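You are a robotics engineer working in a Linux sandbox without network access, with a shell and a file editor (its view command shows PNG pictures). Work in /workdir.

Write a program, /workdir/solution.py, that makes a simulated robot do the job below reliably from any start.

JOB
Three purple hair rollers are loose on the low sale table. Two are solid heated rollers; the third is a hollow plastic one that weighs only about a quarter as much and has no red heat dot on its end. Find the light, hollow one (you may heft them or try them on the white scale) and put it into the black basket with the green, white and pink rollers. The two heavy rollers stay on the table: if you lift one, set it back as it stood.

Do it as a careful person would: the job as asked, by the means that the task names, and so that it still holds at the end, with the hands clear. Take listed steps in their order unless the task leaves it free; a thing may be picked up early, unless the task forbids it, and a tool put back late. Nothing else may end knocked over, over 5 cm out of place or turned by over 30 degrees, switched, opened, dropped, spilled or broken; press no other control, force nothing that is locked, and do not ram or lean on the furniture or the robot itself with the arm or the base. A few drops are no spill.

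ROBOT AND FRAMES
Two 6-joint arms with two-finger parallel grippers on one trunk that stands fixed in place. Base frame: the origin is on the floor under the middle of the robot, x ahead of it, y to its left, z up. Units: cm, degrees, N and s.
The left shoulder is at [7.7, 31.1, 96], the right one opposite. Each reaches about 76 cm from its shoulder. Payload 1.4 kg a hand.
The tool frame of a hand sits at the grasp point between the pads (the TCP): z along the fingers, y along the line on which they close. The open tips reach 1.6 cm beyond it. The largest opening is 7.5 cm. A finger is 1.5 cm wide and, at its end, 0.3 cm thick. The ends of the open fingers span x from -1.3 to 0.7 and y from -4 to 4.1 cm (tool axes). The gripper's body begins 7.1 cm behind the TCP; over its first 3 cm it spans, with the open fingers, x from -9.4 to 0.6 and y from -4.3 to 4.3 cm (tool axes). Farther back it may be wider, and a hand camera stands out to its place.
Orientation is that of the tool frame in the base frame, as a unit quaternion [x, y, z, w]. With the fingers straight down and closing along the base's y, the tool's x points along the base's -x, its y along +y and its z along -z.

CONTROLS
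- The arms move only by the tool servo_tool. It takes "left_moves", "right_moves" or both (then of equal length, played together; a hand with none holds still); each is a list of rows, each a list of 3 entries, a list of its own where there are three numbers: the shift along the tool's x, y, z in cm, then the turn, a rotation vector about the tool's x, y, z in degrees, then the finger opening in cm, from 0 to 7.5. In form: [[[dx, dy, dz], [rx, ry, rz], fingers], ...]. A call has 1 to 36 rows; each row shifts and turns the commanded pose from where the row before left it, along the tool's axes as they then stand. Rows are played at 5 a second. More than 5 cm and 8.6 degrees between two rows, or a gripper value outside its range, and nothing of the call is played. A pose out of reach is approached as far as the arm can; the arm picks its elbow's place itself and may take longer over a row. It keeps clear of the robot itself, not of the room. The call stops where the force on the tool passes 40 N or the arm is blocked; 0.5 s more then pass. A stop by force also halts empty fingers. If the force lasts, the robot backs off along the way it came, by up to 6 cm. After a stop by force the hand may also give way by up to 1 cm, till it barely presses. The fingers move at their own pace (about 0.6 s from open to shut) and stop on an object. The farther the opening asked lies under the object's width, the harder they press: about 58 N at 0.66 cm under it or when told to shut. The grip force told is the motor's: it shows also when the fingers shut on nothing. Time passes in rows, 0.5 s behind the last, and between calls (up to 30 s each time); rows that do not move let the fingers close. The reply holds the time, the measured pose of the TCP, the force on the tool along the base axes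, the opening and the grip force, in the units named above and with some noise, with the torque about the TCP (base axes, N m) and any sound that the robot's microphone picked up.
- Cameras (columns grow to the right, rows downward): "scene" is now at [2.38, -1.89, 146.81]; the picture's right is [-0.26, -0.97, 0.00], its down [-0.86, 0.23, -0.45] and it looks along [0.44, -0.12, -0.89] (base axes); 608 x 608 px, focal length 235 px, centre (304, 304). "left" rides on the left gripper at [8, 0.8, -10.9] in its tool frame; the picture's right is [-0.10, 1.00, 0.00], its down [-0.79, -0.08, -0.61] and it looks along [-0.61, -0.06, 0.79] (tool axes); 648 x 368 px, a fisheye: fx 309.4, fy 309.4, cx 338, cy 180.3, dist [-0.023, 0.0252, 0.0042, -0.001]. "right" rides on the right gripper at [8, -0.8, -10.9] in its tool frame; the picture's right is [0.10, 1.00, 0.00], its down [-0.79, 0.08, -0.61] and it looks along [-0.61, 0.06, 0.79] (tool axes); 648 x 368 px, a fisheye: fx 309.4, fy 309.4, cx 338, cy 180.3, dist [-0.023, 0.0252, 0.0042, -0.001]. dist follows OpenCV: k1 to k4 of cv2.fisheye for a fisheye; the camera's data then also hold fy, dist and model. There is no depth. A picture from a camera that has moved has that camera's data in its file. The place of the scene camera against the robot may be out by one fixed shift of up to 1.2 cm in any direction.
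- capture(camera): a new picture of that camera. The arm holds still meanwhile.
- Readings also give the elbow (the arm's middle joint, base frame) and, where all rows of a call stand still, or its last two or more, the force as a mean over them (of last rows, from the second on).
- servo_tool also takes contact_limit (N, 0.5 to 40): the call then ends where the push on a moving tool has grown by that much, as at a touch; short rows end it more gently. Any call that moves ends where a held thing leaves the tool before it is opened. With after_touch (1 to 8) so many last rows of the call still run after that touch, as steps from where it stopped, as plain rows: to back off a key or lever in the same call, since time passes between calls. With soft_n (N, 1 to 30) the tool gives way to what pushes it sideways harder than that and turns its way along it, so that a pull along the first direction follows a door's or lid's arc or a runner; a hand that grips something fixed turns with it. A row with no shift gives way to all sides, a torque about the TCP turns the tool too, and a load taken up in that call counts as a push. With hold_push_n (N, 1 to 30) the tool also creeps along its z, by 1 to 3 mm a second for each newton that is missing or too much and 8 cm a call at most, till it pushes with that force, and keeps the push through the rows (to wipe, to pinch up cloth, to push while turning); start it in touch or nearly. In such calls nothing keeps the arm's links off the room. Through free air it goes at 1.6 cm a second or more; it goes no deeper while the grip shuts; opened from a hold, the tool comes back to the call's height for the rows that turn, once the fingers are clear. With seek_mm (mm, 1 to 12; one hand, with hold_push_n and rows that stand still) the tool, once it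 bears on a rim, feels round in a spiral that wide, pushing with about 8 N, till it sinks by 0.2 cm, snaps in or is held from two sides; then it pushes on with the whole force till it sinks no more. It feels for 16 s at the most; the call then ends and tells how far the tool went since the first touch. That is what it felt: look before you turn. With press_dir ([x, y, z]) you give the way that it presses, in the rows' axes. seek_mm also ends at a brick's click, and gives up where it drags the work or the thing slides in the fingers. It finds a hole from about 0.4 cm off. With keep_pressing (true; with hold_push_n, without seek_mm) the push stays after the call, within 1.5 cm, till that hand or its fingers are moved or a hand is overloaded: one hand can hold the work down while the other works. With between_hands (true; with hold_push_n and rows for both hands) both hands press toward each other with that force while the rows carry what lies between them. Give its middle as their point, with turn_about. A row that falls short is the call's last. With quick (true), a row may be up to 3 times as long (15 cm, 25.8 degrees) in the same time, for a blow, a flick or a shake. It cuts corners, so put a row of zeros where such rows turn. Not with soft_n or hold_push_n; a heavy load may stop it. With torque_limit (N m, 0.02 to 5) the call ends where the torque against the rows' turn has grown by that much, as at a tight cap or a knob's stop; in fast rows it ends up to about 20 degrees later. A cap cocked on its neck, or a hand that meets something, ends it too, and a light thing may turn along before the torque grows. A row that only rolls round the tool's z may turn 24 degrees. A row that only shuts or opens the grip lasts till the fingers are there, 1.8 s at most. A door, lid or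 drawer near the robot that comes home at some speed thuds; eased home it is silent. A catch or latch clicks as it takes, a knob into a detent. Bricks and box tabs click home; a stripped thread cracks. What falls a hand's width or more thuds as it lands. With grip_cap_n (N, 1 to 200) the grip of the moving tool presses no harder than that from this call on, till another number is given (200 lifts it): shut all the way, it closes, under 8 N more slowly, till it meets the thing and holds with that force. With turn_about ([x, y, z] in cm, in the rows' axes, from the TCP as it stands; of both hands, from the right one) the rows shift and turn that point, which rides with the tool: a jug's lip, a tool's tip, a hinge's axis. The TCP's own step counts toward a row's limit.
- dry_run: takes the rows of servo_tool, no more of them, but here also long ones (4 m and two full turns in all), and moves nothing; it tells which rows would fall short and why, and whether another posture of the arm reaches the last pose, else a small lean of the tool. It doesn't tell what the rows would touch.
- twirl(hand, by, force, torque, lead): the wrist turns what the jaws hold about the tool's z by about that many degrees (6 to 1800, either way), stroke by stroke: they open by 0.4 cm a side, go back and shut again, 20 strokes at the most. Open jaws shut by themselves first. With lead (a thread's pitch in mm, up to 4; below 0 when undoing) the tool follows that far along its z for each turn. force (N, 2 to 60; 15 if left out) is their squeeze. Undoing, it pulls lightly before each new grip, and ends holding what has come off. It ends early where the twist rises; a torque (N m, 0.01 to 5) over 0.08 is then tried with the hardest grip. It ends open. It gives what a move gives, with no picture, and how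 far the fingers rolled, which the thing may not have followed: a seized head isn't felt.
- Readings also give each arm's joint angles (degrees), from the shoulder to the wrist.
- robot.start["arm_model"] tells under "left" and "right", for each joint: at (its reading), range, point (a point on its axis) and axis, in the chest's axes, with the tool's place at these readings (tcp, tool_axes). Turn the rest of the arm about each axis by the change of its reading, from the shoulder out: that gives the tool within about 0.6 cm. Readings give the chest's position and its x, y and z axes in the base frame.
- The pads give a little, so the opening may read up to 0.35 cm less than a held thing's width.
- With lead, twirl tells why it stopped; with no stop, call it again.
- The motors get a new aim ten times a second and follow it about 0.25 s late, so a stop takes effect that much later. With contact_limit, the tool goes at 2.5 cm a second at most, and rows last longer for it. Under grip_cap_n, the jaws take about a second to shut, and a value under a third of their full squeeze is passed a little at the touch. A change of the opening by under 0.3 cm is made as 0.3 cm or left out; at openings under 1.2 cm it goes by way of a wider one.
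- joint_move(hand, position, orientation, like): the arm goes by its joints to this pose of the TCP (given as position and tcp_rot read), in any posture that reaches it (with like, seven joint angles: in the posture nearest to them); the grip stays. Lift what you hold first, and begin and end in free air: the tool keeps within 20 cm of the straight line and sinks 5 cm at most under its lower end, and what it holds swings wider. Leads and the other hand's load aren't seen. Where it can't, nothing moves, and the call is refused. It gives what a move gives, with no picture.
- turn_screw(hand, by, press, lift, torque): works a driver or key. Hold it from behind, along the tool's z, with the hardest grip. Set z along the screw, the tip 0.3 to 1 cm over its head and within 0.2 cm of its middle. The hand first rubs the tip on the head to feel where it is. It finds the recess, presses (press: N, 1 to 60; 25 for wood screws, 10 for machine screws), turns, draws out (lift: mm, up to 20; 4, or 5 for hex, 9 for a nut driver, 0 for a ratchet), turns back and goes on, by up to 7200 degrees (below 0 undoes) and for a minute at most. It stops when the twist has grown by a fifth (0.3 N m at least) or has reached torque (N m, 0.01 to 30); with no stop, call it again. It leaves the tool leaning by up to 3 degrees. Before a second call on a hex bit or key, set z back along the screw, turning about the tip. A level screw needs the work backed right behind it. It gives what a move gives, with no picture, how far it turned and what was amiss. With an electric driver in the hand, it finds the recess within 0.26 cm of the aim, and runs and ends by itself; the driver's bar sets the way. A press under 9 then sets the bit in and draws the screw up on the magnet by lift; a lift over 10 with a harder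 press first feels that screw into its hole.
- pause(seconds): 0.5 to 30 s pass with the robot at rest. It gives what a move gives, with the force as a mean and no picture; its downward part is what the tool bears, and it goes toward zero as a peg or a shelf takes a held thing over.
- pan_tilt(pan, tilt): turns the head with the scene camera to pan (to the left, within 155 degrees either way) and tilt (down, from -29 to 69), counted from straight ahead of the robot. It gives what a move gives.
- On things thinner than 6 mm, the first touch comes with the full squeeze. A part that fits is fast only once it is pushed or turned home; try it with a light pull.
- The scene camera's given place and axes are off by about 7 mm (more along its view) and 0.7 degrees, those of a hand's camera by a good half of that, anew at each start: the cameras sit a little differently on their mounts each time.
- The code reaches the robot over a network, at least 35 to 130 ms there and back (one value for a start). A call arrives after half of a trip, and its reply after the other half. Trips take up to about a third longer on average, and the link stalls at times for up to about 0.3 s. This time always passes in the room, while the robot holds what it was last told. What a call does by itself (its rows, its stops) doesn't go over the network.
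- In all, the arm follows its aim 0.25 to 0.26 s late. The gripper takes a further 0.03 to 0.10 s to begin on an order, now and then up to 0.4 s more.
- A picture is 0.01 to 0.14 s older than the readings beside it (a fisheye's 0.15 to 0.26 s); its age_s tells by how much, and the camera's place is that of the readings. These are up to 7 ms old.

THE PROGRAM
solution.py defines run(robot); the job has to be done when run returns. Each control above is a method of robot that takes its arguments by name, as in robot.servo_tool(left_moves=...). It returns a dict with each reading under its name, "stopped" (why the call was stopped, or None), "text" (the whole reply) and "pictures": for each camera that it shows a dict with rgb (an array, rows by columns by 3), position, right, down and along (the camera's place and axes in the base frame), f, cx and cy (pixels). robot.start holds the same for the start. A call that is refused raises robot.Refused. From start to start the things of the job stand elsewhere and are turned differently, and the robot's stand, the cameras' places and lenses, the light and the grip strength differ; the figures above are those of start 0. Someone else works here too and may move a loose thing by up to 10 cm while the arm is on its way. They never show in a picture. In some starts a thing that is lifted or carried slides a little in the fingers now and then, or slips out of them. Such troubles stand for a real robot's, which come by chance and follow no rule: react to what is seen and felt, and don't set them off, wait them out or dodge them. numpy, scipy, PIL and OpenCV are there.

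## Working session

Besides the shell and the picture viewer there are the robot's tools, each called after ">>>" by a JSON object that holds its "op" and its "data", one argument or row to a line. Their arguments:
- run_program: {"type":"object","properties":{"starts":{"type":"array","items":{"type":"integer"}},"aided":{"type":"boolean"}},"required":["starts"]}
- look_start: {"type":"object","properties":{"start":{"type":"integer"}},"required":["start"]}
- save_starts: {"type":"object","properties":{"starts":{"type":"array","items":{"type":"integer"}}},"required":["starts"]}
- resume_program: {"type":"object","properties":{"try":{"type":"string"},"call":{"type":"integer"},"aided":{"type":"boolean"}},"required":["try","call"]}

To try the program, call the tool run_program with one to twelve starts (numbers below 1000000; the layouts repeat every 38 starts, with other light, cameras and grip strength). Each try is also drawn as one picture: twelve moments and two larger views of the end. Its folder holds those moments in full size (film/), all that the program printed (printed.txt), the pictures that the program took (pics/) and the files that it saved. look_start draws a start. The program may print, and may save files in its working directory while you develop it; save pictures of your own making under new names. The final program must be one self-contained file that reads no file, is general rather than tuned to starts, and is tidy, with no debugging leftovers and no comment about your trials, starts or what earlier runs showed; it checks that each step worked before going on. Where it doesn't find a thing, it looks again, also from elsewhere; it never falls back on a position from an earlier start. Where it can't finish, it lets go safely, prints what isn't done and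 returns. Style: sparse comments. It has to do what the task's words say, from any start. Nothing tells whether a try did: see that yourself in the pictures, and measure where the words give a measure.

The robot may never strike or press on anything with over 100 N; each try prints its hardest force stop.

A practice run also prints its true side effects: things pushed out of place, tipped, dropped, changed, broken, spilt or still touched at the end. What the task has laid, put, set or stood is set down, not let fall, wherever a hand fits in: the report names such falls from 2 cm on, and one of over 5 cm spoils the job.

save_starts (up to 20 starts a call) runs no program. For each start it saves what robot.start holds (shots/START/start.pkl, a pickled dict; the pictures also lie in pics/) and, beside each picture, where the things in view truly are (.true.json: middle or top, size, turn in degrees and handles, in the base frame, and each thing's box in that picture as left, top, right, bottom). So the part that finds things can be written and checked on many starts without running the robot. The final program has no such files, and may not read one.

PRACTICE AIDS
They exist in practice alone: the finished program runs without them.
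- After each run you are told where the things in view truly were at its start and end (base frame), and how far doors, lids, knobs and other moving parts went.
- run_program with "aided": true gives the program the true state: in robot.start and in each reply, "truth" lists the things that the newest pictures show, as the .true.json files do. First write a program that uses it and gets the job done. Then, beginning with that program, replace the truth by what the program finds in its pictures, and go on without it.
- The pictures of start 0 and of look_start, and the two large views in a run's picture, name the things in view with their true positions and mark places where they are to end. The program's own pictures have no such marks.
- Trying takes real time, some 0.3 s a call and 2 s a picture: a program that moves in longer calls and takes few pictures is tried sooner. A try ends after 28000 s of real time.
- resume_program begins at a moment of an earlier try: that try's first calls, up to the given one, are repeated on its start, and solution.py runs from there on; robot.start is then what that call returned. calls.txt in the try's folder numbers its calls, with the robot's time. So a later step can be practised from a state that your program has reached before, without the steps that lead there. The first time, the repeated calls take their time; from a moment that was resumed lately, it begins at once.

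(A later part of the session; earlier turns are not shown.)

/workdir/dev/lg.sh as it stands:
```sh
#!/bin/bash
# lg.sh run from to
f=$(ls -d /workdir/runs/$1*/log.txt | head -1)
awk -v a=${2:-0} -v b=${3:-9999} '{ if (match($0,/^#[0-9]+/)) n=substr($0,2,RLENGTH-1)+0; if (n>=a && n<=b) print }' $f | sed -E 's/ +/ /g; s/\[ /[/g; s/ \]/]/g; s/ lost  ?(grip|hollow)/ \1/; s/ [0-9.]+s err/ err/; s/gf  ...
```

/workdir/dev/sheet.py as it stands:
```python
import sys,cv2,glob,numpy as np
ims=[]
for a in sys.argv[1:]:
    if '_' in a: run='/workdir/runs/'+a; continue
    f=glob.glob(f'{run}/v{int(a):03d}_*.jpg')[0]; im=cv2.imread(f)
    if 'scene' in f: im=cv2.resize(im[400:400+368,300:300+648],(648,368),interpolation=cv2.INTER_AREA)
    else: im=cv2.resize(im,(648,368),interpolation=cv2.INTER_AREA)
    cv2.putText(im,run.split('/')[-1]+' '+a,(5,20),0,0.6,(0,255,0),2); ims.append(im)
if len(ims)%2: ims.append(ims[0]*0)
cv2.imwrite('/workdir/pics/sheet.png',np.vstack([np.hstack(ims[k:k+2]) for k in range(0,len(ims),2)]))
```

View /workdir/pics/sheet.png

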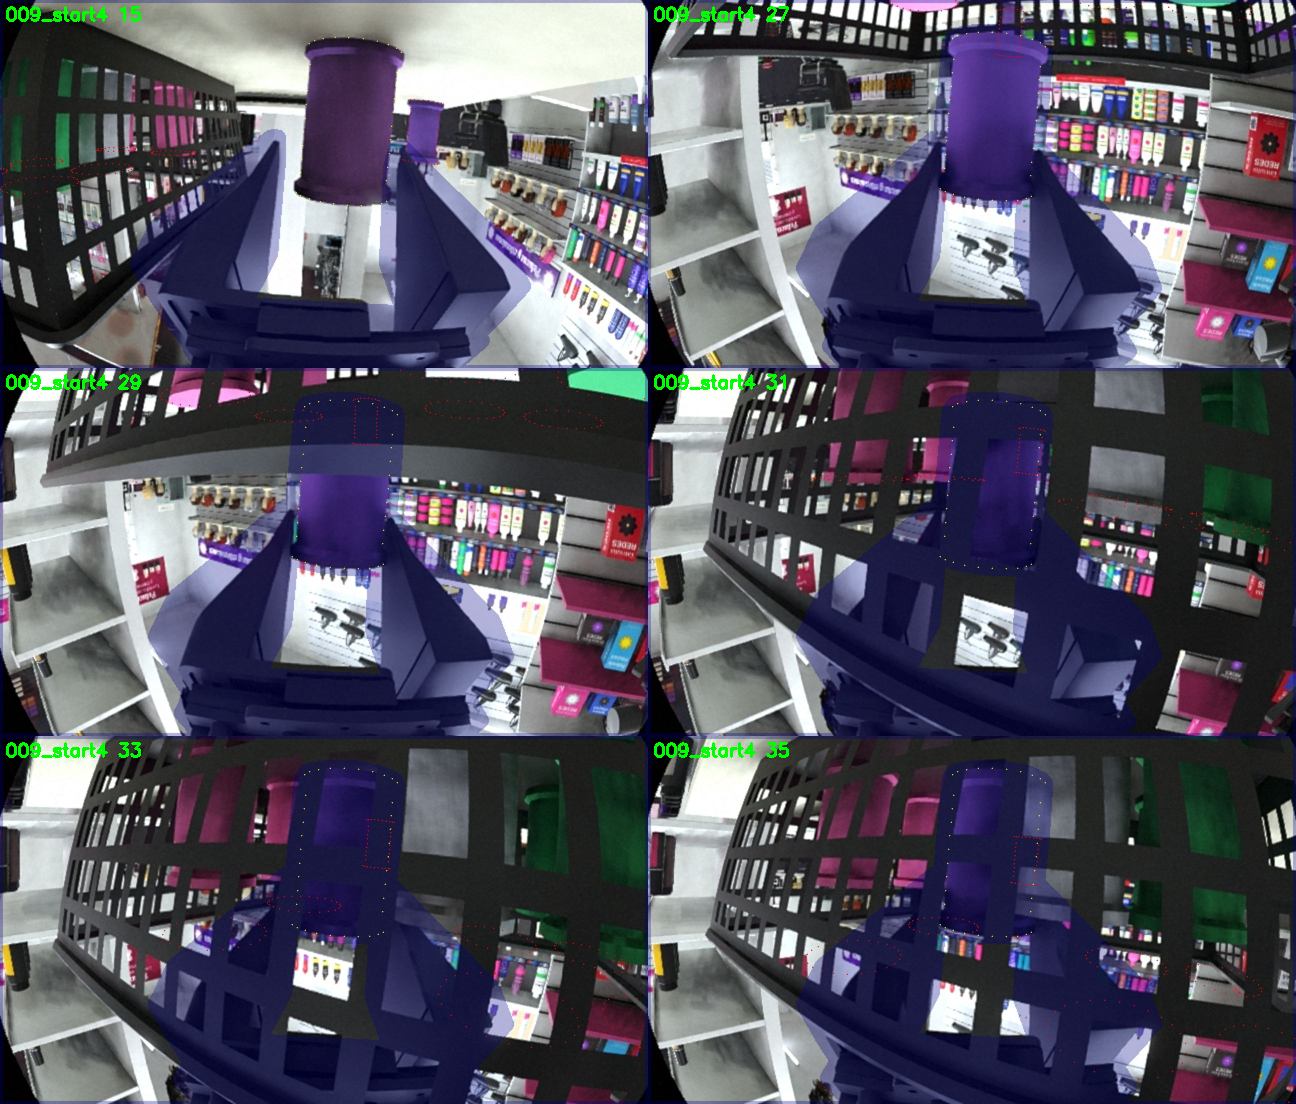

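```bash
cd /workdir; W=200 dev/lg.sh 009_start17 0 50
```

```text
> survey
#1 t=4.4 left 18 rows -> [30.33, 20.91, 99.76] op 7.5 F [1.4, 1.0, 0.1]  miss [-0.08 -0.13 -0.24] 0.6 gap 18.11 |
#2 t=8.4 right 17 rows -> [27.66, -44.26, 99.69] op 7.5 F [-1.6, 2.5, -1.4]  miss [-0.06 0.03 -0.31] 0.8 gap 18.04 |
< dot_contrast 0.0s -0.005
< dot_contrast 0.0s 0.081
< dot_contrast 0.0s 0.220
#3 see scene err [-0.01 -0.21 -0.18 -0.08 -0.02 0.03] hollow [68.49 -2.77 73.2] off [-0.41 0.23 0.] tilt 0 basket off [-0.51 0.31 -0.21]
#4 see left err [0.21 -0.03 -0.09 -1.84 2.7 0.89] hollow [68.75 -3.14 73.2] off [-0.15 -0.14 0.] tilt 0 basket off [-0.23 -0.05 -0.27]
#5 see right err [0.06 0.06 -0.04 2.42 -1.04 -3.37] hollow [68.85 -3.15 73.2] off [-0.05 -0.15 0.] tilt 0 basket off [-0.13 -0.07 -0.28]
< plan 3.9s left cost 2.94 grip [1.85 0. 0.99 62. 0.] heading -42 op 5.800000000000001
> pick
#6 t=16.6 left 2 rows -> [30.44, 20.87, 99.76] op 5.7 F [-1.8, 1.6, -2.1] 
< route 0.0s [64.13 1.1 82.5]
#7 t=22.4 left 26 rows -> [64.32, 1.35, 82.78] op 5.7 F [-6.1, 2.3, 2.3]  miss [0.07 0.35 0.16] 0.5 gap 3.44 |
#8 see scene err [0.05 -0.49 0.14 -0.05 0.07 0.01] hollow [68.81 -3.11 73.2] off [-0.09 -0.11 0.] tilt 0 basket off [-0.18 -0.05 -0.25]
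#9 see left err [0.79 0.05 -0.02 -1.47 2.81 1.35] hollow [68.78 -3.08 73.2] off [-0.12 -0.08 0.] tilt 0 basket off [-0.18 -0.01 -0.26] fit hollow 27/27 |
#10 t=26.2 left 11 rows -> [66.9, -1.29, 79.62] op 5.7 F [-3.2, 1.9, 1.3]  miss [0.19 -0. 0.12] 0.6 gap 2.84 |
#11 see left err [0.9 0.05 0.02 -1.78 2.54 1.04] hollow [68.77 -3.09 73.2] off [-0.13 -0.09 0.] tilt 0 basket off [-0.16 -0.01 -0.27] fit hollow 31/31 |
#12 t=29.0 left 8 rows -> [68.14, -2.7, 77.35] op 5.7 F [-6.0, 3.3, 1.6]  miss [-0.1 -0.05 0.03] 0.4 gap 1.89 |
#13 see left err [0.93 0.03 -0. -1.89 2.52 1.03] hollow [68.76 -3.09 73.2] off [-0.14 -0.09 0.] tilt 0 basket off [-0.14 -0.01 -0.28] fit hollow 36/38 |
#14 t=31.2 left 6 rows -> [68.98, -3.37, 76.29] op 5.7 F [-8.6, 3.6, 2.2]  miss [-0.08 -0.01 0.15] 0.4 gap 1.70 |
#15 see left err [0.94 0.03 -0.03 -1.95 2.54 0.99] hollow [68.76 -3.08 73.2] off [-0.14 -0.08 0.] tilt 0 basket off [-0.14 -0.01 -0.28] fit hollow 30/38 |
#16 t=33.7 left 2 rows -> [69.0, -3.44, 76.25] op 4.12 F [4.0, -1.5, 0.1] 
#17 t=35.9 left 8 rows -> [68.93, -3.17, 78.49] op 4.12 F [8.5, -4.1, -3.5]  miss [-0.06 0.26 -0.57] 0.8 gap 1.93 |
> put left fit grip 20/26 | fit grip 20/25 |
< measure_grip 0.0s True [1.86 0.12 1.12 62.61 -0.29]
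< place 0.5s [-17.98 -8.78 -19.86 0. -1.72] cost 2.16
< route 0.1s [68.61 -2.89 78.] [68.61 -2.89 83.] [68.61 -2.89 88.] [45.92 -24.87 88.] [45.92 -24.87 83.] [45.92 -24.87 78.23]
#19 t=44.5 left 36 rows -> [46.11, -25.01, 81.32] op 4.12 F [-4.4, 7.9, 2.3] 
#20 t=46.1 left 5 rows -> [46.12, -25.01, 79.02] op 4.12 F [-4.3, 6.2, 2.2]  miss [-0.19 0.02 -0.05] 0.8 gap 2.91 |
#21 see scene err [0.16 -0.49 -0.09 -0.04 -0. 0.09] grip [1.86 0.12 1.12 62.61 -0.29] hollow [45.89 -24.74 76.01] off [-0.01 -0.44 0.01] tilt 4 basket off [-0.13 -0. -0.36] fit grip 24/25 | fit grip 2
< measure_grip 0.0s True [1.9 0.14 1. 63.68 -0.25]
#22 see left err [0.04 1.17 0.51 -0.57 3.69 0.68] grip [1.9 0.14 1. 63.68 -0.25] hollow [46.99 -23.97 76.6] off [1.09 0.33 0.6] tilt 4 basket off [-0.13 -0. -0.36]
< place 0.4s [-17.7 11.68 -42.75 0. -2.52] cost 2.20
< route 0.0s [46.96 -24.1 83.] [46.96 -24.1 88.] [48.51 -4.56 88.] [48.51 -4.56 83.] [48.51 -4.56 78.23]
#23 t=54.3 left 32 rows -> [47.22, -5.09, 78.33] op 4.12 F [-1.8, 2.2, 2.0]  miss [-0.17 0.02 -0.16] 0.2 gap 3.21 |
#24 see scene err [0.16 -0.46 -0.03 -0.04 -0.01 0.1] grip [1.9 0.14 1. 63.68 -0.25] hollow [48.43 -4.44 75.92] off [1.13 0.06 0.32] tilt 3 basket off [-0.15 0. -0.32] fit grip 25/25 | fit grip 24/26 |
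< measure_grip 0.0s True [1.88 0.12 1.16 64.21 -0.27]
#25 see left err [0.43 0.8 0.15 -1.36 2.38 1.03] grip [1.88 0.12 1.16 64.21 -0.27] hollow [47.99 -4.52 75.67] off [0.69 -0.02 0.07] tilt 3 basket off [-0.15 0.02 -0.3]
< place 0.4s [-17.96 -8.16 -21.65 0. -2.65] cost 2.20
< route 0.0s [45.95 -24.19 78.3]
#26 t=59.7 left 18 rows -> [46.05, -24.9, 79.25] op 4.12 F [-3.5, 8.7, 1.6]  miss [0.36 0.03 0.47] 0.6 gap 2.23 |
#27 see scene err [0.19 -0.58 -0.09 -0.11 -0.03 0.09] grip [1.88 0.12 1.16 64.21 -0.27] hollow [46.5 -24.12 76.57] off [0.4 -0.12 0.37] tilt 4 basket off [-0.14 0.03 -0.34] fit grip 23/26 | fit grip 2
< measure_grip 0.1s True [1.9 0.13 1.08 64.41 -0.29]
#28 see left err [0.41 1.29 0.5 -1.23 3.54 1.81] grip [1.9 0.13 1.08 64.41 -0.29] hollow [46.91 -23.73 76.44] off [0.81 0.27 0.24] tilt 4 basket off [-0.14 0.03 -0.34]
#29 t=62.5 left 7 rows -> [45.37, -25.37, 77.68] op 4.12 F [-1.0, 1.9, 2.0]  miss [0.1 -0.11 0.38] 0.4 gap 2.76 | fit grip 23/25 |
#30 see left err [0.12 1.68 1.2 -0.91 4.6 0.27] grip [1.9 0.13 1.08 64.41 -0.29] hollow [47.04 -24.18 74.84] off [1.54 0.32 0.24] tilt 4 basket off [-0.14 0.03 -0.34]
#31 t=64.9 left 7 rows -> [44.45, -25.39, 76.29] op 4.12 F [-2.6, 5.6, 3.5]  miss [0.04 -0.05 0.2] 0.5 gap 2.06 | fit grip 24/25 |
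#32 see left err [-0.04 2.18 2.05 -1.36 5.34 -1.19] grip [1.9 0.13 1.08 64.41 -0.29] hollow [47.08 -24.04 73.29] off [2.48 0.36 -0.01] tilt 5 basket off [-0.14 0.03 -0.34]
#33 t=67.2 left 7 rows -> [43.24, -25.38, 77.41] op 4.12 F [4.1, -5.8, -3.4]  miss [-0.16 0.07 -0.99] 1.1 gap 3.11 | fit grip 25/25 |
#34 see left err [-0.57 1.69 2.09 -1.17 6.39 -0.23] grip [1.9 0.13 1.08 64.41 -0.29] hollow [45.97 -24.53 74.98] off [2.57 -0.23 0.68] tilt 7 basket off [-0.14 0.03 -0.34]
#35 t=69.1 left 5 rows -> [43.45, -24.91, 76.72] op 4.12 F [-2.5, 4.1, 2.4]  miss [0.08 0. 0.11] 0.5 gap 2.72 | fit grip 25/25 |
#36 see left err [-0.51 1.84 2.77 -0.87 5.37 -1.23] grip [1.9 0.13 1.08 64.41 -0.29] hollow [46.86 -24.27 74.01] off [3.46 -0.07 0.31] tilt 7 basket off [-0.14 0.03 -0.34]
#37 t=71.1 left 5 rows -> [42.67, -24.88, 76.19] op 4.12 F [-2.7, 5.7, 2.7]  miss [-0.09 -0.06 0.14] 0.2 gap 2.04 | fit grip 24/25 |
#38 see left err [0.44 3.1 3.71 -1.82 7.86 -0.25] grip [1.9 0.13 1.08 64.41 -0.29] hollow [46.91 -23.09 72.21] off [4.01 0.71 -0.99] tilt 7 basket off [-0.14 0.03 -0.34]
#39 t=73.8 left 9 rows -> [41.72, -25.6, 79.17] op 4.12 F [1.8, -1.7, -2.0]  miss [0. 0.11 -0.17] 0.7 gap 2.79 | fit grip 25/25 |
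#40 see left err [-0.37 2.46 4.2 -2.22 8.17 0.43] grip [1.9 0.13 1.08 64.41 -0.29] hollow [46.56 -24.83 75.92] off [4.56 -0.13 -0.08] tilt 9 basket off [-0.14 0.03 -0.34]
#41 t=76.2 left 7 rows -> [41.48, -25.03, 77.9] op 4.12 F [-0.8, 0.6, 0.8]  miss [0.17 -0.22 0.42] 1.0 gap 2.76 | fit grip 25/25 |
#42 see left err [-1.33 1.94 4.31 -3.85 7.9 0.39] grip [1.9 0.13 1.08 64.41 -0.29] hollow [46.52 -24.95 75.5] off [4.92 -0.65 0.6] tilt 8 basket off [-0.14 0.03 -0.34]
#43 t=78.6 left 7 rows -> [40.89, -23.98, 75.64] op 4.12 F [-1.6, 0.8, 2.6]  miss [-0.24 0.05 -0.16] 0.5 gap 1.85 | fit grip 25/25 |
#44 see left err [-1.16 3.66 5.13 -2.33 9.4 -0.18] grip [1.9 0.13 1.08 64.41 -0.29] hollow [47.18 -22.8 72.65] off [6.28 0.4 0.05] tilt 7 basket off [-0.14 0.03 -0.34]
PRINT Trying again: the hand does not get to its aim
> back_off
#45 t=83.0 left 17 rows -> [40.96, -23.88, 86.13] op 4.12 F [2.4, -3.9, -1.8]  miss [0.12 0.08 -0.17] 0.4 gap 3.56 |
> survey
#46 see scene err [0.19 -0.67 -0.15 -0.16 -0.02 0.08] grip [1.9 0.13 1.08 64.41 -0.29] hollow [47.49 -22.81 83.69] off [6.19 0.39 0.79] tilt 12 basket off [-0.16 -0. -0.3]
> put left fit grip 20/25 | fit grip 20/26 |
< measure_grip 0.0s True [1.9 0.11 1.09 64.47 -0.39]
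< place 0.6s [2.23 0.25 -69.45 0.69 0.] cost 1.85
< route 0.0s [47.26 -22.82 88.] [66.92 -17.87 88.] [66.92 -17.87 85.19]
#48 t=89.6 left 24 rows -> [61.59, -14.23, 85.24] op 4.12 F [-7.8, 4.0, 1.6]  miss [-0.22 -0.19 0.18] 0.3 gap 1.81 |
#49 see scene err [0.22 -0.71 -0.16 -0.19 -0.04 0.1] grip [1.9 0.11 1.09 64.47 -0.39] hollow [66.94 -18.35 83.21] off [4.84 -3.75 1.11] tilt 14 basket off [-0.19 -0.04 -0.42] fit grip 10/26 | fit grip
< measure_grip 0.1s False [2.07 0.1 1.12 85.74 -0.41]
PRINT Trying again: cannot make out how the roller sits in the fingers
> back_off
```

```bash
cd /workdir; W=200 dev/lg.sh 009_start6 0 75
```

```text
> survey
#1 t=4.4 left 18 rows -> [30.58, 21.67, 100.06] op 7.5 F [2.2, -1.3, 1.0]  miss [-0.05 0.01 0.06] 0.6 gap 18.40 |
#2 t=8.5 right 18 rows -> [28.31, -43.09, 99.63] op 7.5 F [-1.7, 2.7, -2.1]  miss [-0.1 0.1 -0.37] 0.9 gap 17.97 |
< dot_contrast 0.0s -0.009
< dot_contrast 0.0s 0.113
< dot_contrast 0.0s 0.026
#4 pan_tilt {'pan': -11.208168095909102, 'tilt': 52}
< route 0.0s [31.57 25.32 100.]
#5 t=11.8 left 5 rows -> [31.68, 25.31, 99.65] op 7.5 F [-1.2, -1.1, 0.1]  miss [0.11 -0.01 -0.35] 1.2 gap 17.97 |
< route 0.0s [30.89 -37.52 100.]
#6 t=13.7 right 7 rows -> [30.97, -37.61, 100.45] op 7.5 F [-2.7, 0.6, -2.2]  miss [0.08 -0.09 0.45] 1.3 gap 18.75 |
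< dot_contrast 0.0s -0.006
< dot_contrast 0.0s 0.089
< dot_contrast 0.0s 0.019
#8 pan_tilt {'pan': -37.87483476257577, 'tilt': 52}
< route 0.0s [30.91 22.56 100.]
#9 t=17.3 left 5 rows -> [30.89, 22.56, 100.31] op 7.5 F [1.8, 1.1, 2.1]  miss [-0.02 0. 0.31] 1.1 gap 18.62 |
< route 0.0s [29.23 -41.68 100.]
#10 t=19.1 right 6 rows -> [29.13, -41.78, 99.67] op 7.5 F [-0.8, 1.7, -1.8]  miss [-0.1 -0.1 -0.33] 0.9 gap 18.00 |
< dot_contrast 0.0s -0.005
< dot_contrast 0.0s 0.179
< dot_contrast 0.0s 0.077
#11 see scene err [0.71 -0.44 -1.75 0.16 -0.11 0.07] hollow [72.83 11.2 73.2] off [-1.27 -0.7 0.] tilt 0 basket off [-1.38 -0.63 -0.59]
#12 see left err [0.03 -0.09 -0.11 -2.15 0.71 4.2] hollow [72.99 11.25 73.2] off [-1.11 -0.65 0.] tilt 0 basket off [-1.12 -0.59 -0.48]
#13 see right err [0.43 0.11 0.32 -3.45 3.07 0.5] hollow [73.38 11.62 73.2] off [-0.72 -0.28 0.] tilt 0 basket off [-0.47 -0.31 -0.05]
< plan 4.2s left cost 2.19 grip [1.24 0. 0.84 56. 0.] heading -15 op 7.5
> pick
#14 t=25.7 left 2 rows -> [30.89, 22.56, 100.31] op 7.5 F [2.7, -0.6, 1.4] 
< route 0.0s [67.14 13.31 82.5]
#15 t=31.2 left 25 rows -> [66.73, 13.23, 81.9] op 7.5 F [-5.6, 2.4, 1.6]  miss [-0.41 -0.08 -0.52] 0.8 gap 3.13 |
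#16 see scene err [0.42 -1.07 -1.63 0.21 -0.35 -0.39] hollow [73.47 11.62 73.2] off [-0.63 -0.28 0.] tilt 0 basket off [-0.44 -0.36 -0.05]
#17 see left err [0.17 -0.07 -0.29 -2.16 -0.46 3.48] hollow [73.62 11.62 73.2] off [-0.48 -0.28 0.] tilt 0 basket off [-0.35 -0.32 -0.08] fit hollow 26/31 |
#18 t=35.2 left 13 rows -> [71.37, 12.15, 78.26] op 7.5 F [-7.8, 2.1, 1.3]  miss [0.23 -0.15 0.09] 0.6 gap 2.36 |
#19 see left err [0.19 -0.19 -0.31 -2.59 -0.42 3.53] hollow [73.66 11.64 73.2] off [-0.44 -0.26 0.] tilt 0 basket off [-0.33 -0.27 -0.03] fit hollow 36/40 |
#20 t=37.8 left 8 rows -> [73.02, 12.05, 75.96] op 7.5 F [-8.6, 1.5, 1.3]  miss [-0.07 0.07 0.09] 0.3 gap 2.45 |
#21 see left err [0.22 -0.34 -0.33 -2.77 -0.35 3.45] hollow [73.65 11.74 73.2] off [-0.45 -0.16 0.] tilt 0 basket off [-0.32 -0.24 0.03] fit hollow 37/38 |
#22 t=39.9 left 6 rows -> [74.08, 12.03, 74.62] op 7.5 F [-7.5, 2.4, 2.2]  miss [-0.05 0.06 -0.05] 0.4 gap 2.69 |
#23 see left err [0.23 -0.32 -0.33 -2.67 -0.23 3.42] hollow [73.63 11.75 73.2] off [-0.47 -0.15 0.] tilt 0 basket off [-0.32 -0.25 0.03] fit hollow 31/38 |
#24 t=43.6 left 2 rows -> [73.68, 12.16, 73.41] op 4.19 F [3.0, -0.9, -0.6] 
#25 t=45.9 left 8 rows -> [73.93, 12.18, 76.79] op 4.19 F [3.3, -1.5, -2.4]  miss [0.25 0.02 0.56] 0.7 gap 3.04 |
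> put left fit grip 1/24 | fit grip 16/30 |
< measure_grip 0.1s True [-0.75 -0.35 1.3 84.3 0.53]
< place 0.3s [10.91 22.94 73.11 0. 0.] cost 2.14
< route 0.1s [73.45 11.97 79.] [73.45 11.97 84.] [52.81 8.97 84.] [52.81 8.97 79.] [52.81 8.97 76.27]
#27 t=54.2 left 36 rows -> [54.39, 9.55, 83.95] op 4.15 F [2.5, -0.9, -1.6] 
#28 t=57.7 left 15 rows -> [52.66, 9.09, 76.12] op 4.15 F [0.6, -0.8, 1.1]  miss [0.11 -0.15 0.22] 0.4 gap 3.01 |
#29 see scene err [0.49 -1.1 -1.57 0.22 -0.49 -0.41] grip [-0.75 -0.35 1.3 84.3 0.53] hollow [53.44 9.35 75.13] off [0.94 0.35 -0.07] tilt 55 basket off [-0.32 -0.25 0.04] fit grip 21/29 | fit grip 23
< measure_grip 0.0s True [-0.43 -0.41 0.96 83.25 0.07]
#30 see left err [0.29 0.27 -0.49 -3.49 0.54 3.51] grip [-0.43 -0.41 0.96 83.25 0.07] hollow [52.8 9.13 75.62] off [0.3 0.13 0.42] tilt 55 basket off [-0.19 -0.08 0.12]
< place 0.2s [10.76 22.68 69.65 0. 0.] cost 2.22
#31 t=60.6 left 7 rows -> [53.59, 9.12, 74.46] op 4.15 F [-5.3, -0.1, 3.0]  miss [0.19 -0.2 0.65] 0.6 gap 2.93 | fit grip 23/29 |
#32 see left err [0.34 0.33 -0.49 -3.56 0.84 3.42] grip [-0.43 -0.41 0.96 83.25 0.07] hollow [53.66 9.1 73.95] off [0.16 0.1 0.35] tilt 57 basket off [-0.19 -0.08 0.13]
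#33 t=62.9 left 7 rows -> [53.6, 9.16, 74.33] op 4.15 F [-8.8, 2.3, 7.9]  miss [0.14 -0.18 1.73] 1.4 gap 2.80 |
#34 t=64.9 left 7 rows -> [53.53, 8.99, 74.48] op 4.15 F [3.8, -0.3, 0.5]  miss [-0.06 -0.12 0.02] 0.9 gap 2.99 |
PRINT Trying again: something is in the hand's way
> back_off
#35 t=68.5 left 15 rows -> [53.39, 9.11, 82.57] op 4.15 F [-4.8, 2.2, -1.4]  miss [-0.15 0.07 -0.6] 1.3 gap 3.77 |
> survey
#36 see scene err [0.45 -1.15 -1.51 0.21 -0.59 -0.47] grip [-0.43 -0.41 0.96 83.25 0.07] hollow [53.48 9.13 82.06] off [0.08 -0.07 0.36] tilt 52 basket off [-0.2 -0.08 0.12]
> put left fit grip 23/29 | fit grip 22/29 |
< measure_grip 0.0s True [-0.4 -0.43 0.91 82.92 -0.05]
< place 0.3s [11.45 22.92 67.4 0. 0.92] cost 2.22
< route 0.0s [53.22 9.92 75.9]
#38 t=71.8 left 9 rows -> [53.57, 10.09, 75.37] op 4.15 F [-1.4, -0.5, 1.1]  miss [-0.09 -0. -0.04] 0.3 gap 3.50 |
#39 see scene err [0.47 -1.17 -1.51 0.19 -0.6 -0.46] grip [-0.4 -0.43 0.91 82.92 -0.05] hollow [53.66 10.05 74.92] off [0.16 0.05 0.42] tilt 55 basket off [-0.2 -0.09 0.11] fit grip 22/29 | fit grip 2
< measure_grip 0.0s True [-0.38 -0.42 0.87 82.7 -0.06]
#40 see left err [0.37 0.34 -0.55 -3.69 1.08 3.42] grip [-0.38 -0.42 0.87 82.7 -0.06] hollow [53.62 10.02 75.03] off [0.12 0.02 0.53] tilt 55 basket off [-0.21 -0.08 0.12]
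< place 0.2s [11.4 22.9 66.58 0. 1.] cost 2.23
#41 t=74.5 left 6 rows -> [54.0, 10.02, 74.44] op 4.15 F [-4.7, 0.3, 3.7]  miss [0.33 -0.04 0.73] 0.8 gap 2.82 | fit grip 23/29 |
#42 see left err [0.34 0.32 -0.53 -3.73 1.2 3.36] grip [-0.38 -0.42 0.87 82.7 -0.06] hollow [54.08 9.96 74.07] off [0.08 0.06 0.47] tilt 56 basket off [-0.22 -0.08 0.12]
#43 t=76.8 left 7 rows -> [53.97, 9.96, 74.32] op 4.15 F [-5.4, 1.7, 8.2]  miss [0.34 -0.06 1.8] 1.4 gap 2.70 |
#44 t=78.8 left 7 rows -> [54.08, 10.05, 74.51] op 4.15 F [4.8, -1.1, 0.7]  miss [0.08 0.03 0.07] 0.7 gap 2.78 |
PRINT Trying again: something is in the hand's way
> back_off
#45 t=82.4 left 15 rows -> [53.68, 10.0, 82.13] op 4.15 F [-1.4, 0.3, -3.3]  miss [-0.41 -0.1 -0.91] 1.2 gap 3.37 |
> survey
#46 see scene err [0.5 -1.2 -1.52 0.16 -0.61 -0.46] grip [-0.38 -0.42 0.87 82.7 -0.06] hollow [53.76 9.97 81.76] off [0.06 -0.13 0.76] tilt 50 basket off [-0.22 -0.09 0.1]
> put left fit grip 10/29 | fit grip 23/30 |
< measure_grip 0.1s True [-0.49 -0.4 1.75 87.42 -2.63]
< place 0.3s [8.24 21.45 46.68 0. 1.37] cost 2.03
< route 0.0s [52.43 6.51 76.74]
#48 t=86.1 left 11 rows -> [53.35, 6.55, 76.45] op 4.15 F [-6.5, 3.0, 1.4]  miss [0.42 0.01 0.2] 0.9 gap 3.25 |
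#49 see scene err [0.52 -1.22 -1.52 0.15 -0.62 -0.45] grip [-0.49 -0.4 1.75 87.42 -2.63] hollow [53.51 6.59 75.2] off [-0.09 -0.11 0.2] tilt 46 basket off [-0.23 -0.09 0.09] fit grip 23/30 | fit grip 
< measure_grip 0.0s True [-0.49 -0.42 1.75 87.21 -2.55]
#50 see left err [0.3 0.49 -0.81 -2.55 -2.55 3.54] grip [-0.49 -0.42 1.75 87.21 -2.55] hollow [53.49 6.79 75.51] off [-0.11 0.09 0.51] tilt 46 basket off [-0.15 0.01 0.14]
< place 0.2s [10.66 22.91 75.63 0. 0.] cost 2.09
< route 0.0s [52.82 9.18 76.68]
#51 t=90.3 left 14 rows -> [53.24, 9.22, 75.84] op 4.12 F [4.7, -1.4, -0.9]  miss [-0.15 -0.09 -0.03] 0.4 gap 3.01 |
#52 see scene err [0.47 -1.19 -1.51 0.17 -0.65 -0.48] grip [-0.49 -0.42 1.75 87.21 -2.55] hollow [53.18 9.4 74.89] off [-0.02 0.3 0.99] tilt 49 basket off [-0.16 -0. 0.14] fit grip 20/30 | fit grip 25
< measure_grip 0.0s True [-0.43 -0.43 2.22 88.68 -2.35]
#53 see left err [0.57 1.06 -0.46 -0.35 -2.27 3.82] grip [-0.43 -0.43 2.22 88.68 -2.35] hollow [52.66 9.13 74.08] off [-0.54 0.03 0.18] tilt 49 basket off [-0.24 0.01 0.14]
< place 0.2s [8.19 21.37 77.65 0. 0.] cost 2.06
< route 0.0s [52.08 8.9 78.] [52.54 6.29 78.] [52.54 6.29 77.12]
#54 t=93.2 left 7 rows -> [53.51, 6.79, 76.42] op 4.12 F [3.5, -1.2, 0.7]  miss [-0.16 0.1 -0.23] 0.6 gap 3.25 |
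#55 see scene err [0.53 -1.2 -1.56 0.13 -0.67 -0.48] grip [-0.43 -0.43 2.22 88.68 -2.35] hollow [52.88 6.74 74.68] off [-0.52 -0.06 0.38] tilt 46 basket off [-0.25 0.01 0.14] fit grip 24/30 | fit grip
< measure_grip 0.0s True [-0.52 -0.4 2.58 89.92 -2.08]
#56 see left err [0.57 1.1 -0.5 0.07 -2.3 3.61] grip [-0.52 -0.4 2.58 89.92 -2.08] hollow [52.84 6.85 74.36] off [-0.56 0.05 0.06] tilt 46 basket off [-0.24 0.05 0.14]
#57 t=95.5 left 5 rows -> [53.92, 6.41, 75.87] op 4.12 F [-4.9, 2.4, 1.6]  miss [0.21 -0.16 0.5] 0.5 gap 3.00 | fit grip 28/30 |
#58 see left err [0.54 1.12 -0.5 0.15 -2.28 3.46] grip [-0.52 -0.4 2.58 89.92 -2.08] hollow [53.25 6.51 73.81] off [-0.65 -0.09 0.01] tilt 46 basket off [-0.24 0.05 0.14]
#59 t=97.5 left 6 rows -> [54.03, 6.59, 75.77] op 4.12 F [5.2, -1.6, 6.9]  miss [0.3 0.07 1.61] 1.0 gap 3.72 |
#60 t=99.3 left 6 rows -> [53.9, 6.53, 76.0] op 4.12 F [-1.8, 0.9, -1.2]  miss [-0.02 0.12 0.13] 0.2 gap 3.08 |
PRINT Trying again: something is in the hand's way
> back_off
#61 t=102.9 left 15 rows -> [53.08, 6.97, 84.63] op 4.12 F [-6.2, 2.6, -2.0]  miss [-0.1 0.08 -0.1] 0.3 gap 3.52 |
> survey
#62 see scene err [0.51 -1.18 -1.56 0.14 -0.68 -0.49] grip [-0.52 -0.4 2.58 89.92 -2.08] hollow [52.43 7.23 82.57] off [-0.67 0.03 -0.03] tilt 41 basket off [-0.24 0.05 0.11]
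> put left fit grip 26/30 | fit grip 26/30 |
< measure_grip 0.0s True [-0.58 -0.4 2.69 90.32 -1.97]
< place 0.2s [10.17 22.82 -113.91 0. 0.] cost 2.03
< route 0.0s [53.65 9.44 77.59]
#64 t=111.4 left 36 rows -> [48.35, 9.12, 80.39] op 4.12 F [-9.8, 5.4, 0.3] 
#65 t=119.2 left 36 rows -> [52.2, 9.17, 76.36] op 4.12 F [7.1, -4.0, 0.3] 
#66 t=119.9 left 1 rows -> [52.19, 9.19, 76.33] op 4.12 F [0.8, -0.2, 0.0]  miss [-0.2 -0.14 -0.77] 0.7 gap 3.13 |
#67 see scene err [0.52 -1.17 -1.55 0.14 -0.68 -0.49] grip [-0.58 -0.4 2.69 90.32 -1.97] hollow [52.78 8.86 74.16] off [0.28 0.26 -0.24] tilt 47 basket off [-0.24 0.05 0.09] fit grip 28/30 | fit grip 
< measure_grip 0.0s True [-0.61 -0.37 2.92 91.28 -1.35]
#68 see left err [0.26 0.64 -0.48 -0.42 2.39 3.92] grip [-0.61 -0.37 2.92 91.29 -1.35] hollow [52.34 8.94 73.87] off [-0.16 0.34 -0.53] tilt 47 basket off [-0.15 0.08 0.06]
< place 0.1s [10.06 22.88 70.61 0. 0.] cost 2.04
< route 0.0s [52.88 9.21 78.] [52.45 8.54 78.] [52.45 8.54 77.81]
#69 t=128.4 left 36 rows -> [48.8, 10.06, 78.4] op 4.12 F [10.7, -4.3, -0.8] 
#70 t=135.9 left 35 rows -> [53.6, 8.66, 78.21] op 4.12 F [-1.5, 0.2, 1.1]  miss [0.44 -0. 0.84] 1.0 gap 3.31 |
#71 see scene err [0.43 -1.2 -1.52 0.14 -0.67 -0.46] grip [-0.61 -0.37 2.92 91.29 -1.35] hollow [53.55 9.12 75.77] off [-0.15 0.12 -0.03] tilt 33 basket off [-0.16 0.07 0.08] fit grip 27/30 | fit grip
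< measure_grip 0.0s True [-0.63 -0.38 3.02 92.13 -1.]
#72 see left err [0.31 0.84 -0.32 0.32 -2.52 4.12] grip [-0.63 -0.38 3.02 92.14 -1.] hollow [53.48 9.38 75.58] off [-0.22 0.38 -0.22] tilt 33 basket off [-0.09 0.02 0.03]
< place 0.2s [10.06 22.98 75.03 0. -0.36] cost 2.05
#73 t=139.2 left 9 rows -> [53.38, 8.67, 76.33] op 4.12 F [-7.1, 2.4, 3.3]  miss [0.03 0.07 0.34] 0.3 gap 3.01 | fit grip 27/31 |
#74 see left err [0.28 0.89 -0.33 0.35 -2.44 4.13] grip [-0.63 -0.38 3.02 92.14 -1.] hollow [53.02 9.2 73.68] off [-0.28 0.4 -0.22] tilt 39 basket off [-0.08 0.02 0.02]
#75 t=141.3 left 6 rows -> [53.33, 8.64, 76.28] op 4.12 F [-6.4, 1.9, 7.7]  miss [-0.07 0.09 1.51] 0.5 gap 3.00 |
```

```bash
cd /workdir; python dev/sheet.py 009_start6 23 26 30 47 009_start17 22 30; ls runs/009_start6/ runs/009_start6/pics | head -30; W=200 dev/lg.sh 009_start23 0 40 | grep -v "see scene"
```

```text
runs/009_start6/:
calls.txt
film
film.png
log.txt
pics
printed.txt
rec.pkl
snap.pkl
solution.py
v011_scene.jpg
v012_left.jpg
v013_right.jpg
v016_scene.jpg
v017_left.jpg
v019_left.jpg
v021_left.jpg
v023_left.jpg
v026_left.jpg
v029_scene.jpg
v030_left.jpg
v032_left.jpg
v036_scene.jpg
v039_scene.jpg
v040_left.jpg
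v042_left.jpg
v046_scene.jpg
v047_left.jpg
v049_scene.jpg
v050_left.jpg

> survey
#1 t=3.6 left 14 rows -> [31.9, 31.26, 100.24] op 7.49 F [3.4, -0.5, 1.2]  miss [-0.07 0.11 0.24] 0.6 gap 18.58 |
#2 t=7.0 right 14 rows -> [32.02, -30.76, 100.18] op 7.49 F [3.1, 1.0, 1.0]  miss [0.03 -0.05 0.18] 0.5 gap 18.52 |
< dot_contrast 0.0s 0.161
< dot_contrast 0.0s 0.092
< dot_contrast 0.0s -0.003
#4 see left err [0.26 -0.11 -0.07 -1.34 2.68 2.23] hollow [74.41 5.63 73.2] off [-0.69 -0.67 0.] tilt 0 basket off [-0.65 -0.72 0.41]
#5 see right err [0.26 0.04 -0.14 -0.5 0.58 2.63] hollow [74.64 5.99 73.2] off [-0.46 -0.31 0.] tilt 0 basket off [-0.3 -0.36 0.68]
< plan 7.1s left cost 3.84 grip [1.9 0. 0.89 65. 0.] heading -17 op 7.5
> pick
#6 t=16.9 left 2 rows -> [31.9, 31.26, 100.24] op 7.49 F [3.0, -0.3, 1.7] 
< route 0.0s [68.39 7.85 82.5]
#7 t=23.1 left 28 rows -> [68.15, 7.77, 81.78] op 7.49 F [-4.5, 2.1, 1.8]  miss [-0.4 -0.08 -0.89] 1.0 gap 3.06 |
#9 see left err [0.68 -0.46 -0.11 -3.17 2.02 1.93] hollow [74.59 6.08 73.2] off [-0.51 -0.22 0.] tilt 0 basket off [-0.32 -0.21 0.69] fit hollow 19/28 |
#10 t=27.0 left 11 rows -> [72.1, 7.02, 79.53] op 7.49 F [-12.8, 3.8, 3.5]  miss [0.12 -0.14 0.17] 0.5 gap 3.07 |
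#11 see left err [0.9 -0.66 -0.4 -4.16 1.76 1.42] hollow [74.52 6.31 73.2] off [-0.58 0.01 0.] tilt 0 basket off [-0.29 -0.06 0.84] fit hollow 28/28 |
#12 t=29.9 left 9 rows -> [74.46, 7.01, 77.29] op 7.49 F [-10.7, 3.9, 3.6]  miss [0.12 -0.02 0.16] 0.4 gap 2.32 |
#13 see left err [0.97 -0.59 -0.46 -3.73 1.73 1.33] hollow [74.59 6.34 73.2] off [-0.51 0.04 0.] tilt 0 basket off [-0.28 -0.08 0.82] fit hollow 31/38 |
#14 t=32.1 left 6 rows -> [75.5, 6.86, 76.05] op 7.49 F [-8.1, 2.9, 2.4]  miss [-0.03 0.14 0.06] 0.2 gap 0.97 |
#15 see left err [1.05 -0.57 -0.53 -3.5 1.61 1.27] hollow [74.63 6.34 73.2] off [-0.47 0.04 0.] tilt 0 basket off [-0.28 -0.09 0.82] fit hollow 26/38 |
#16 t=35.8 left 2 rows -> [75.44, 7.05, 75.3] op 4.34 F [-2.6, 0.9, 0.0] 
#17 t=38.1 left 8 rows -> [75.25, 6.96, 78.08] op 4.34 F [9.4, -2.9, -3.6]  miss [-0.18 -0.09 -0.03] 0.6 gap 2.81 |
> put left fit grip 9/26 | fit grip 8/23 |
< measure_grip 0.1s False [0.77 -0.01 0.78 103.73 -0.07]
PRINT Trying again: cannot make out how the roller sits in the fingers
> back_off
#19 t=42.4 left 14 rows -> [75.2, 6.99, 86.34] op 4.34 F [4.3, -2.4, -3.2]  miss [0.02 0.01 0.18] 0.6 gap 3.19 |
> survey
> put left fit grip 9/23 | fit grip 19/29 |
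< measure_grip 0.1s True [0.82 -0.18 1.54 86.85 1.59]
< place 0.2s [-21.07 20.67 48.52 0. 0.] cost 2.87
< route 0.0s [51.33 5.03 76.4]
#22 t=51.6 left 36 rows -> [51.47, 6.34, 75.76] op 4.34 F [-2.0, 0.1, 1.3] 
#23 t=52.5 left 1 rows -> [51.27, 6.36, 75.6] op 4.34 F [-13.6, 5.3, 2.1]  miss [-0.32 0.14 -0.15] 0.8 gap 3.56 |
< measure_grip 0.0s True [0.99 -0.21 1.18 84.16 0.9]
#25 see left err [0.65 0.4 -0.18 -2.17 -2.69 2.03] grip [0.99 -0.21 1.18 84.15 0.9] hollow [50.07 5.29 74.56] off [-0.33 -0.11 0.26] tilt 62 basket off [-0.04 -0.05 0.82]
< place 0.3s [-20.3 20.8 -137.9 0. -0.9] cost 3.03
< route 0.1s [50.54 6.13 78.] [51.23 3.4 78.] [51.23 3.4 76.]
#26 t=61.4 left 36 rows -> [47.94, 7.64, 77.76] op 4.32 F [-7.3, 4.9, -0.4] 
#27 t=69.2 left 36 rows -> [50.91, 2.97, 76.84] op 4.32 F [0.7, 0.3, 1.9] 
#28 t=70.2 left 2 rows -> [50.8, 3.07, 76.0] op 4.32 F [-5.8, 5.2, 1.8]  miss [0.3 -0.2 0.26] 0.9 gap 3.27 |
< measure_grip 0.0s True [1.02 -0.21 1.14 83.43 0.46]
#30 see left err [0.5 -0.1 -0.56 -1.39 1.44 2.21] grip [1.02 -0.21 1.14 83.43 0.46] hollow [51.78 4.38 75.68] off [-0.12 0.58 -0.12] tilt 76 basket off [0.06 -0.16 0.84]
< place 0.2s [-21.37 17.8 66.85 0. 1.32] cost 3.00
< route 0.0s [50.92 2.39 76.01]
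#31 t=79.6 left 36 rows -> [46.89, 6.15, 74.79] op 4.32 F [-1.5, 1.4, -0.1] 
#32 t=87.4 left 36 rows -> [50.7, 2.74, 75.31] op 4.32 F [-5.3, 2.9, 0.3] 
#33 t=89.2 left 6 rows -> [51.15, 2.86, 74.93] op 4.32 F [3.3, -2.2, -0.4]  miss [0.13 -0.01 -0.5] 0.5 gap 3.97 |
< measure_grip 0.0s True [1.03 -0.21 1.13 83.14 0.14]
#35 see left err [0.63 0.5 0.14 -0.71 -3.15 2.11] grip [1.03 -0.21 1.13 83.14 0.14] hollow [50.27 1.43 73.67] off [-0.13 -0.27 0.07] tilt 63 basket off [0.2 -0.17 0.78]
#36 t=92.0 left 8 rows -> [51.74, 2.9, 74.99] op 4.32 F [0.7, -1.5, 0.2]  miss [-0.04 0.05 0.54] 0.3 gap 3.39 | fit grip 26/29 |
#37 see left err [0.56 0.49 0.25 -0.89 -3.41 1.99] grip [1.03 -0.21 1.13 83.14 0.14] hollow [50.83 1.41 73.78] off [-0.17 -0.29 0.08] tilt 68 basket off [0.23 -0.13 0.79]
#38 t=94.5 left 6 rows -> [51.8, 2.83, 74.2] op 4.32 F [1.6, -0.7, 3.7]  miss [0.02 -0.01 0.85] 0.8 gap 2.48 | fit grip 26/29 |
#39 see left err [0.43 0.55 0.26 -0.89 -3.37 1.65] grip [1.03 -0.21 1.13 83.14 0.14] hollow [50.87 1.46 73.] off [-0.23 -0.34 0.] tilt 71 basket off [0.23 -0.13 0.8]
#40 t=96.5 left 5 rows -> [51.84, 2.76, 74.14] op 4.32 F [-6.7, 4.7, 6.3]  miss [0.05 0.07 0.76] 0.5 gap 2.38 | fit grip 26/29 |
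```

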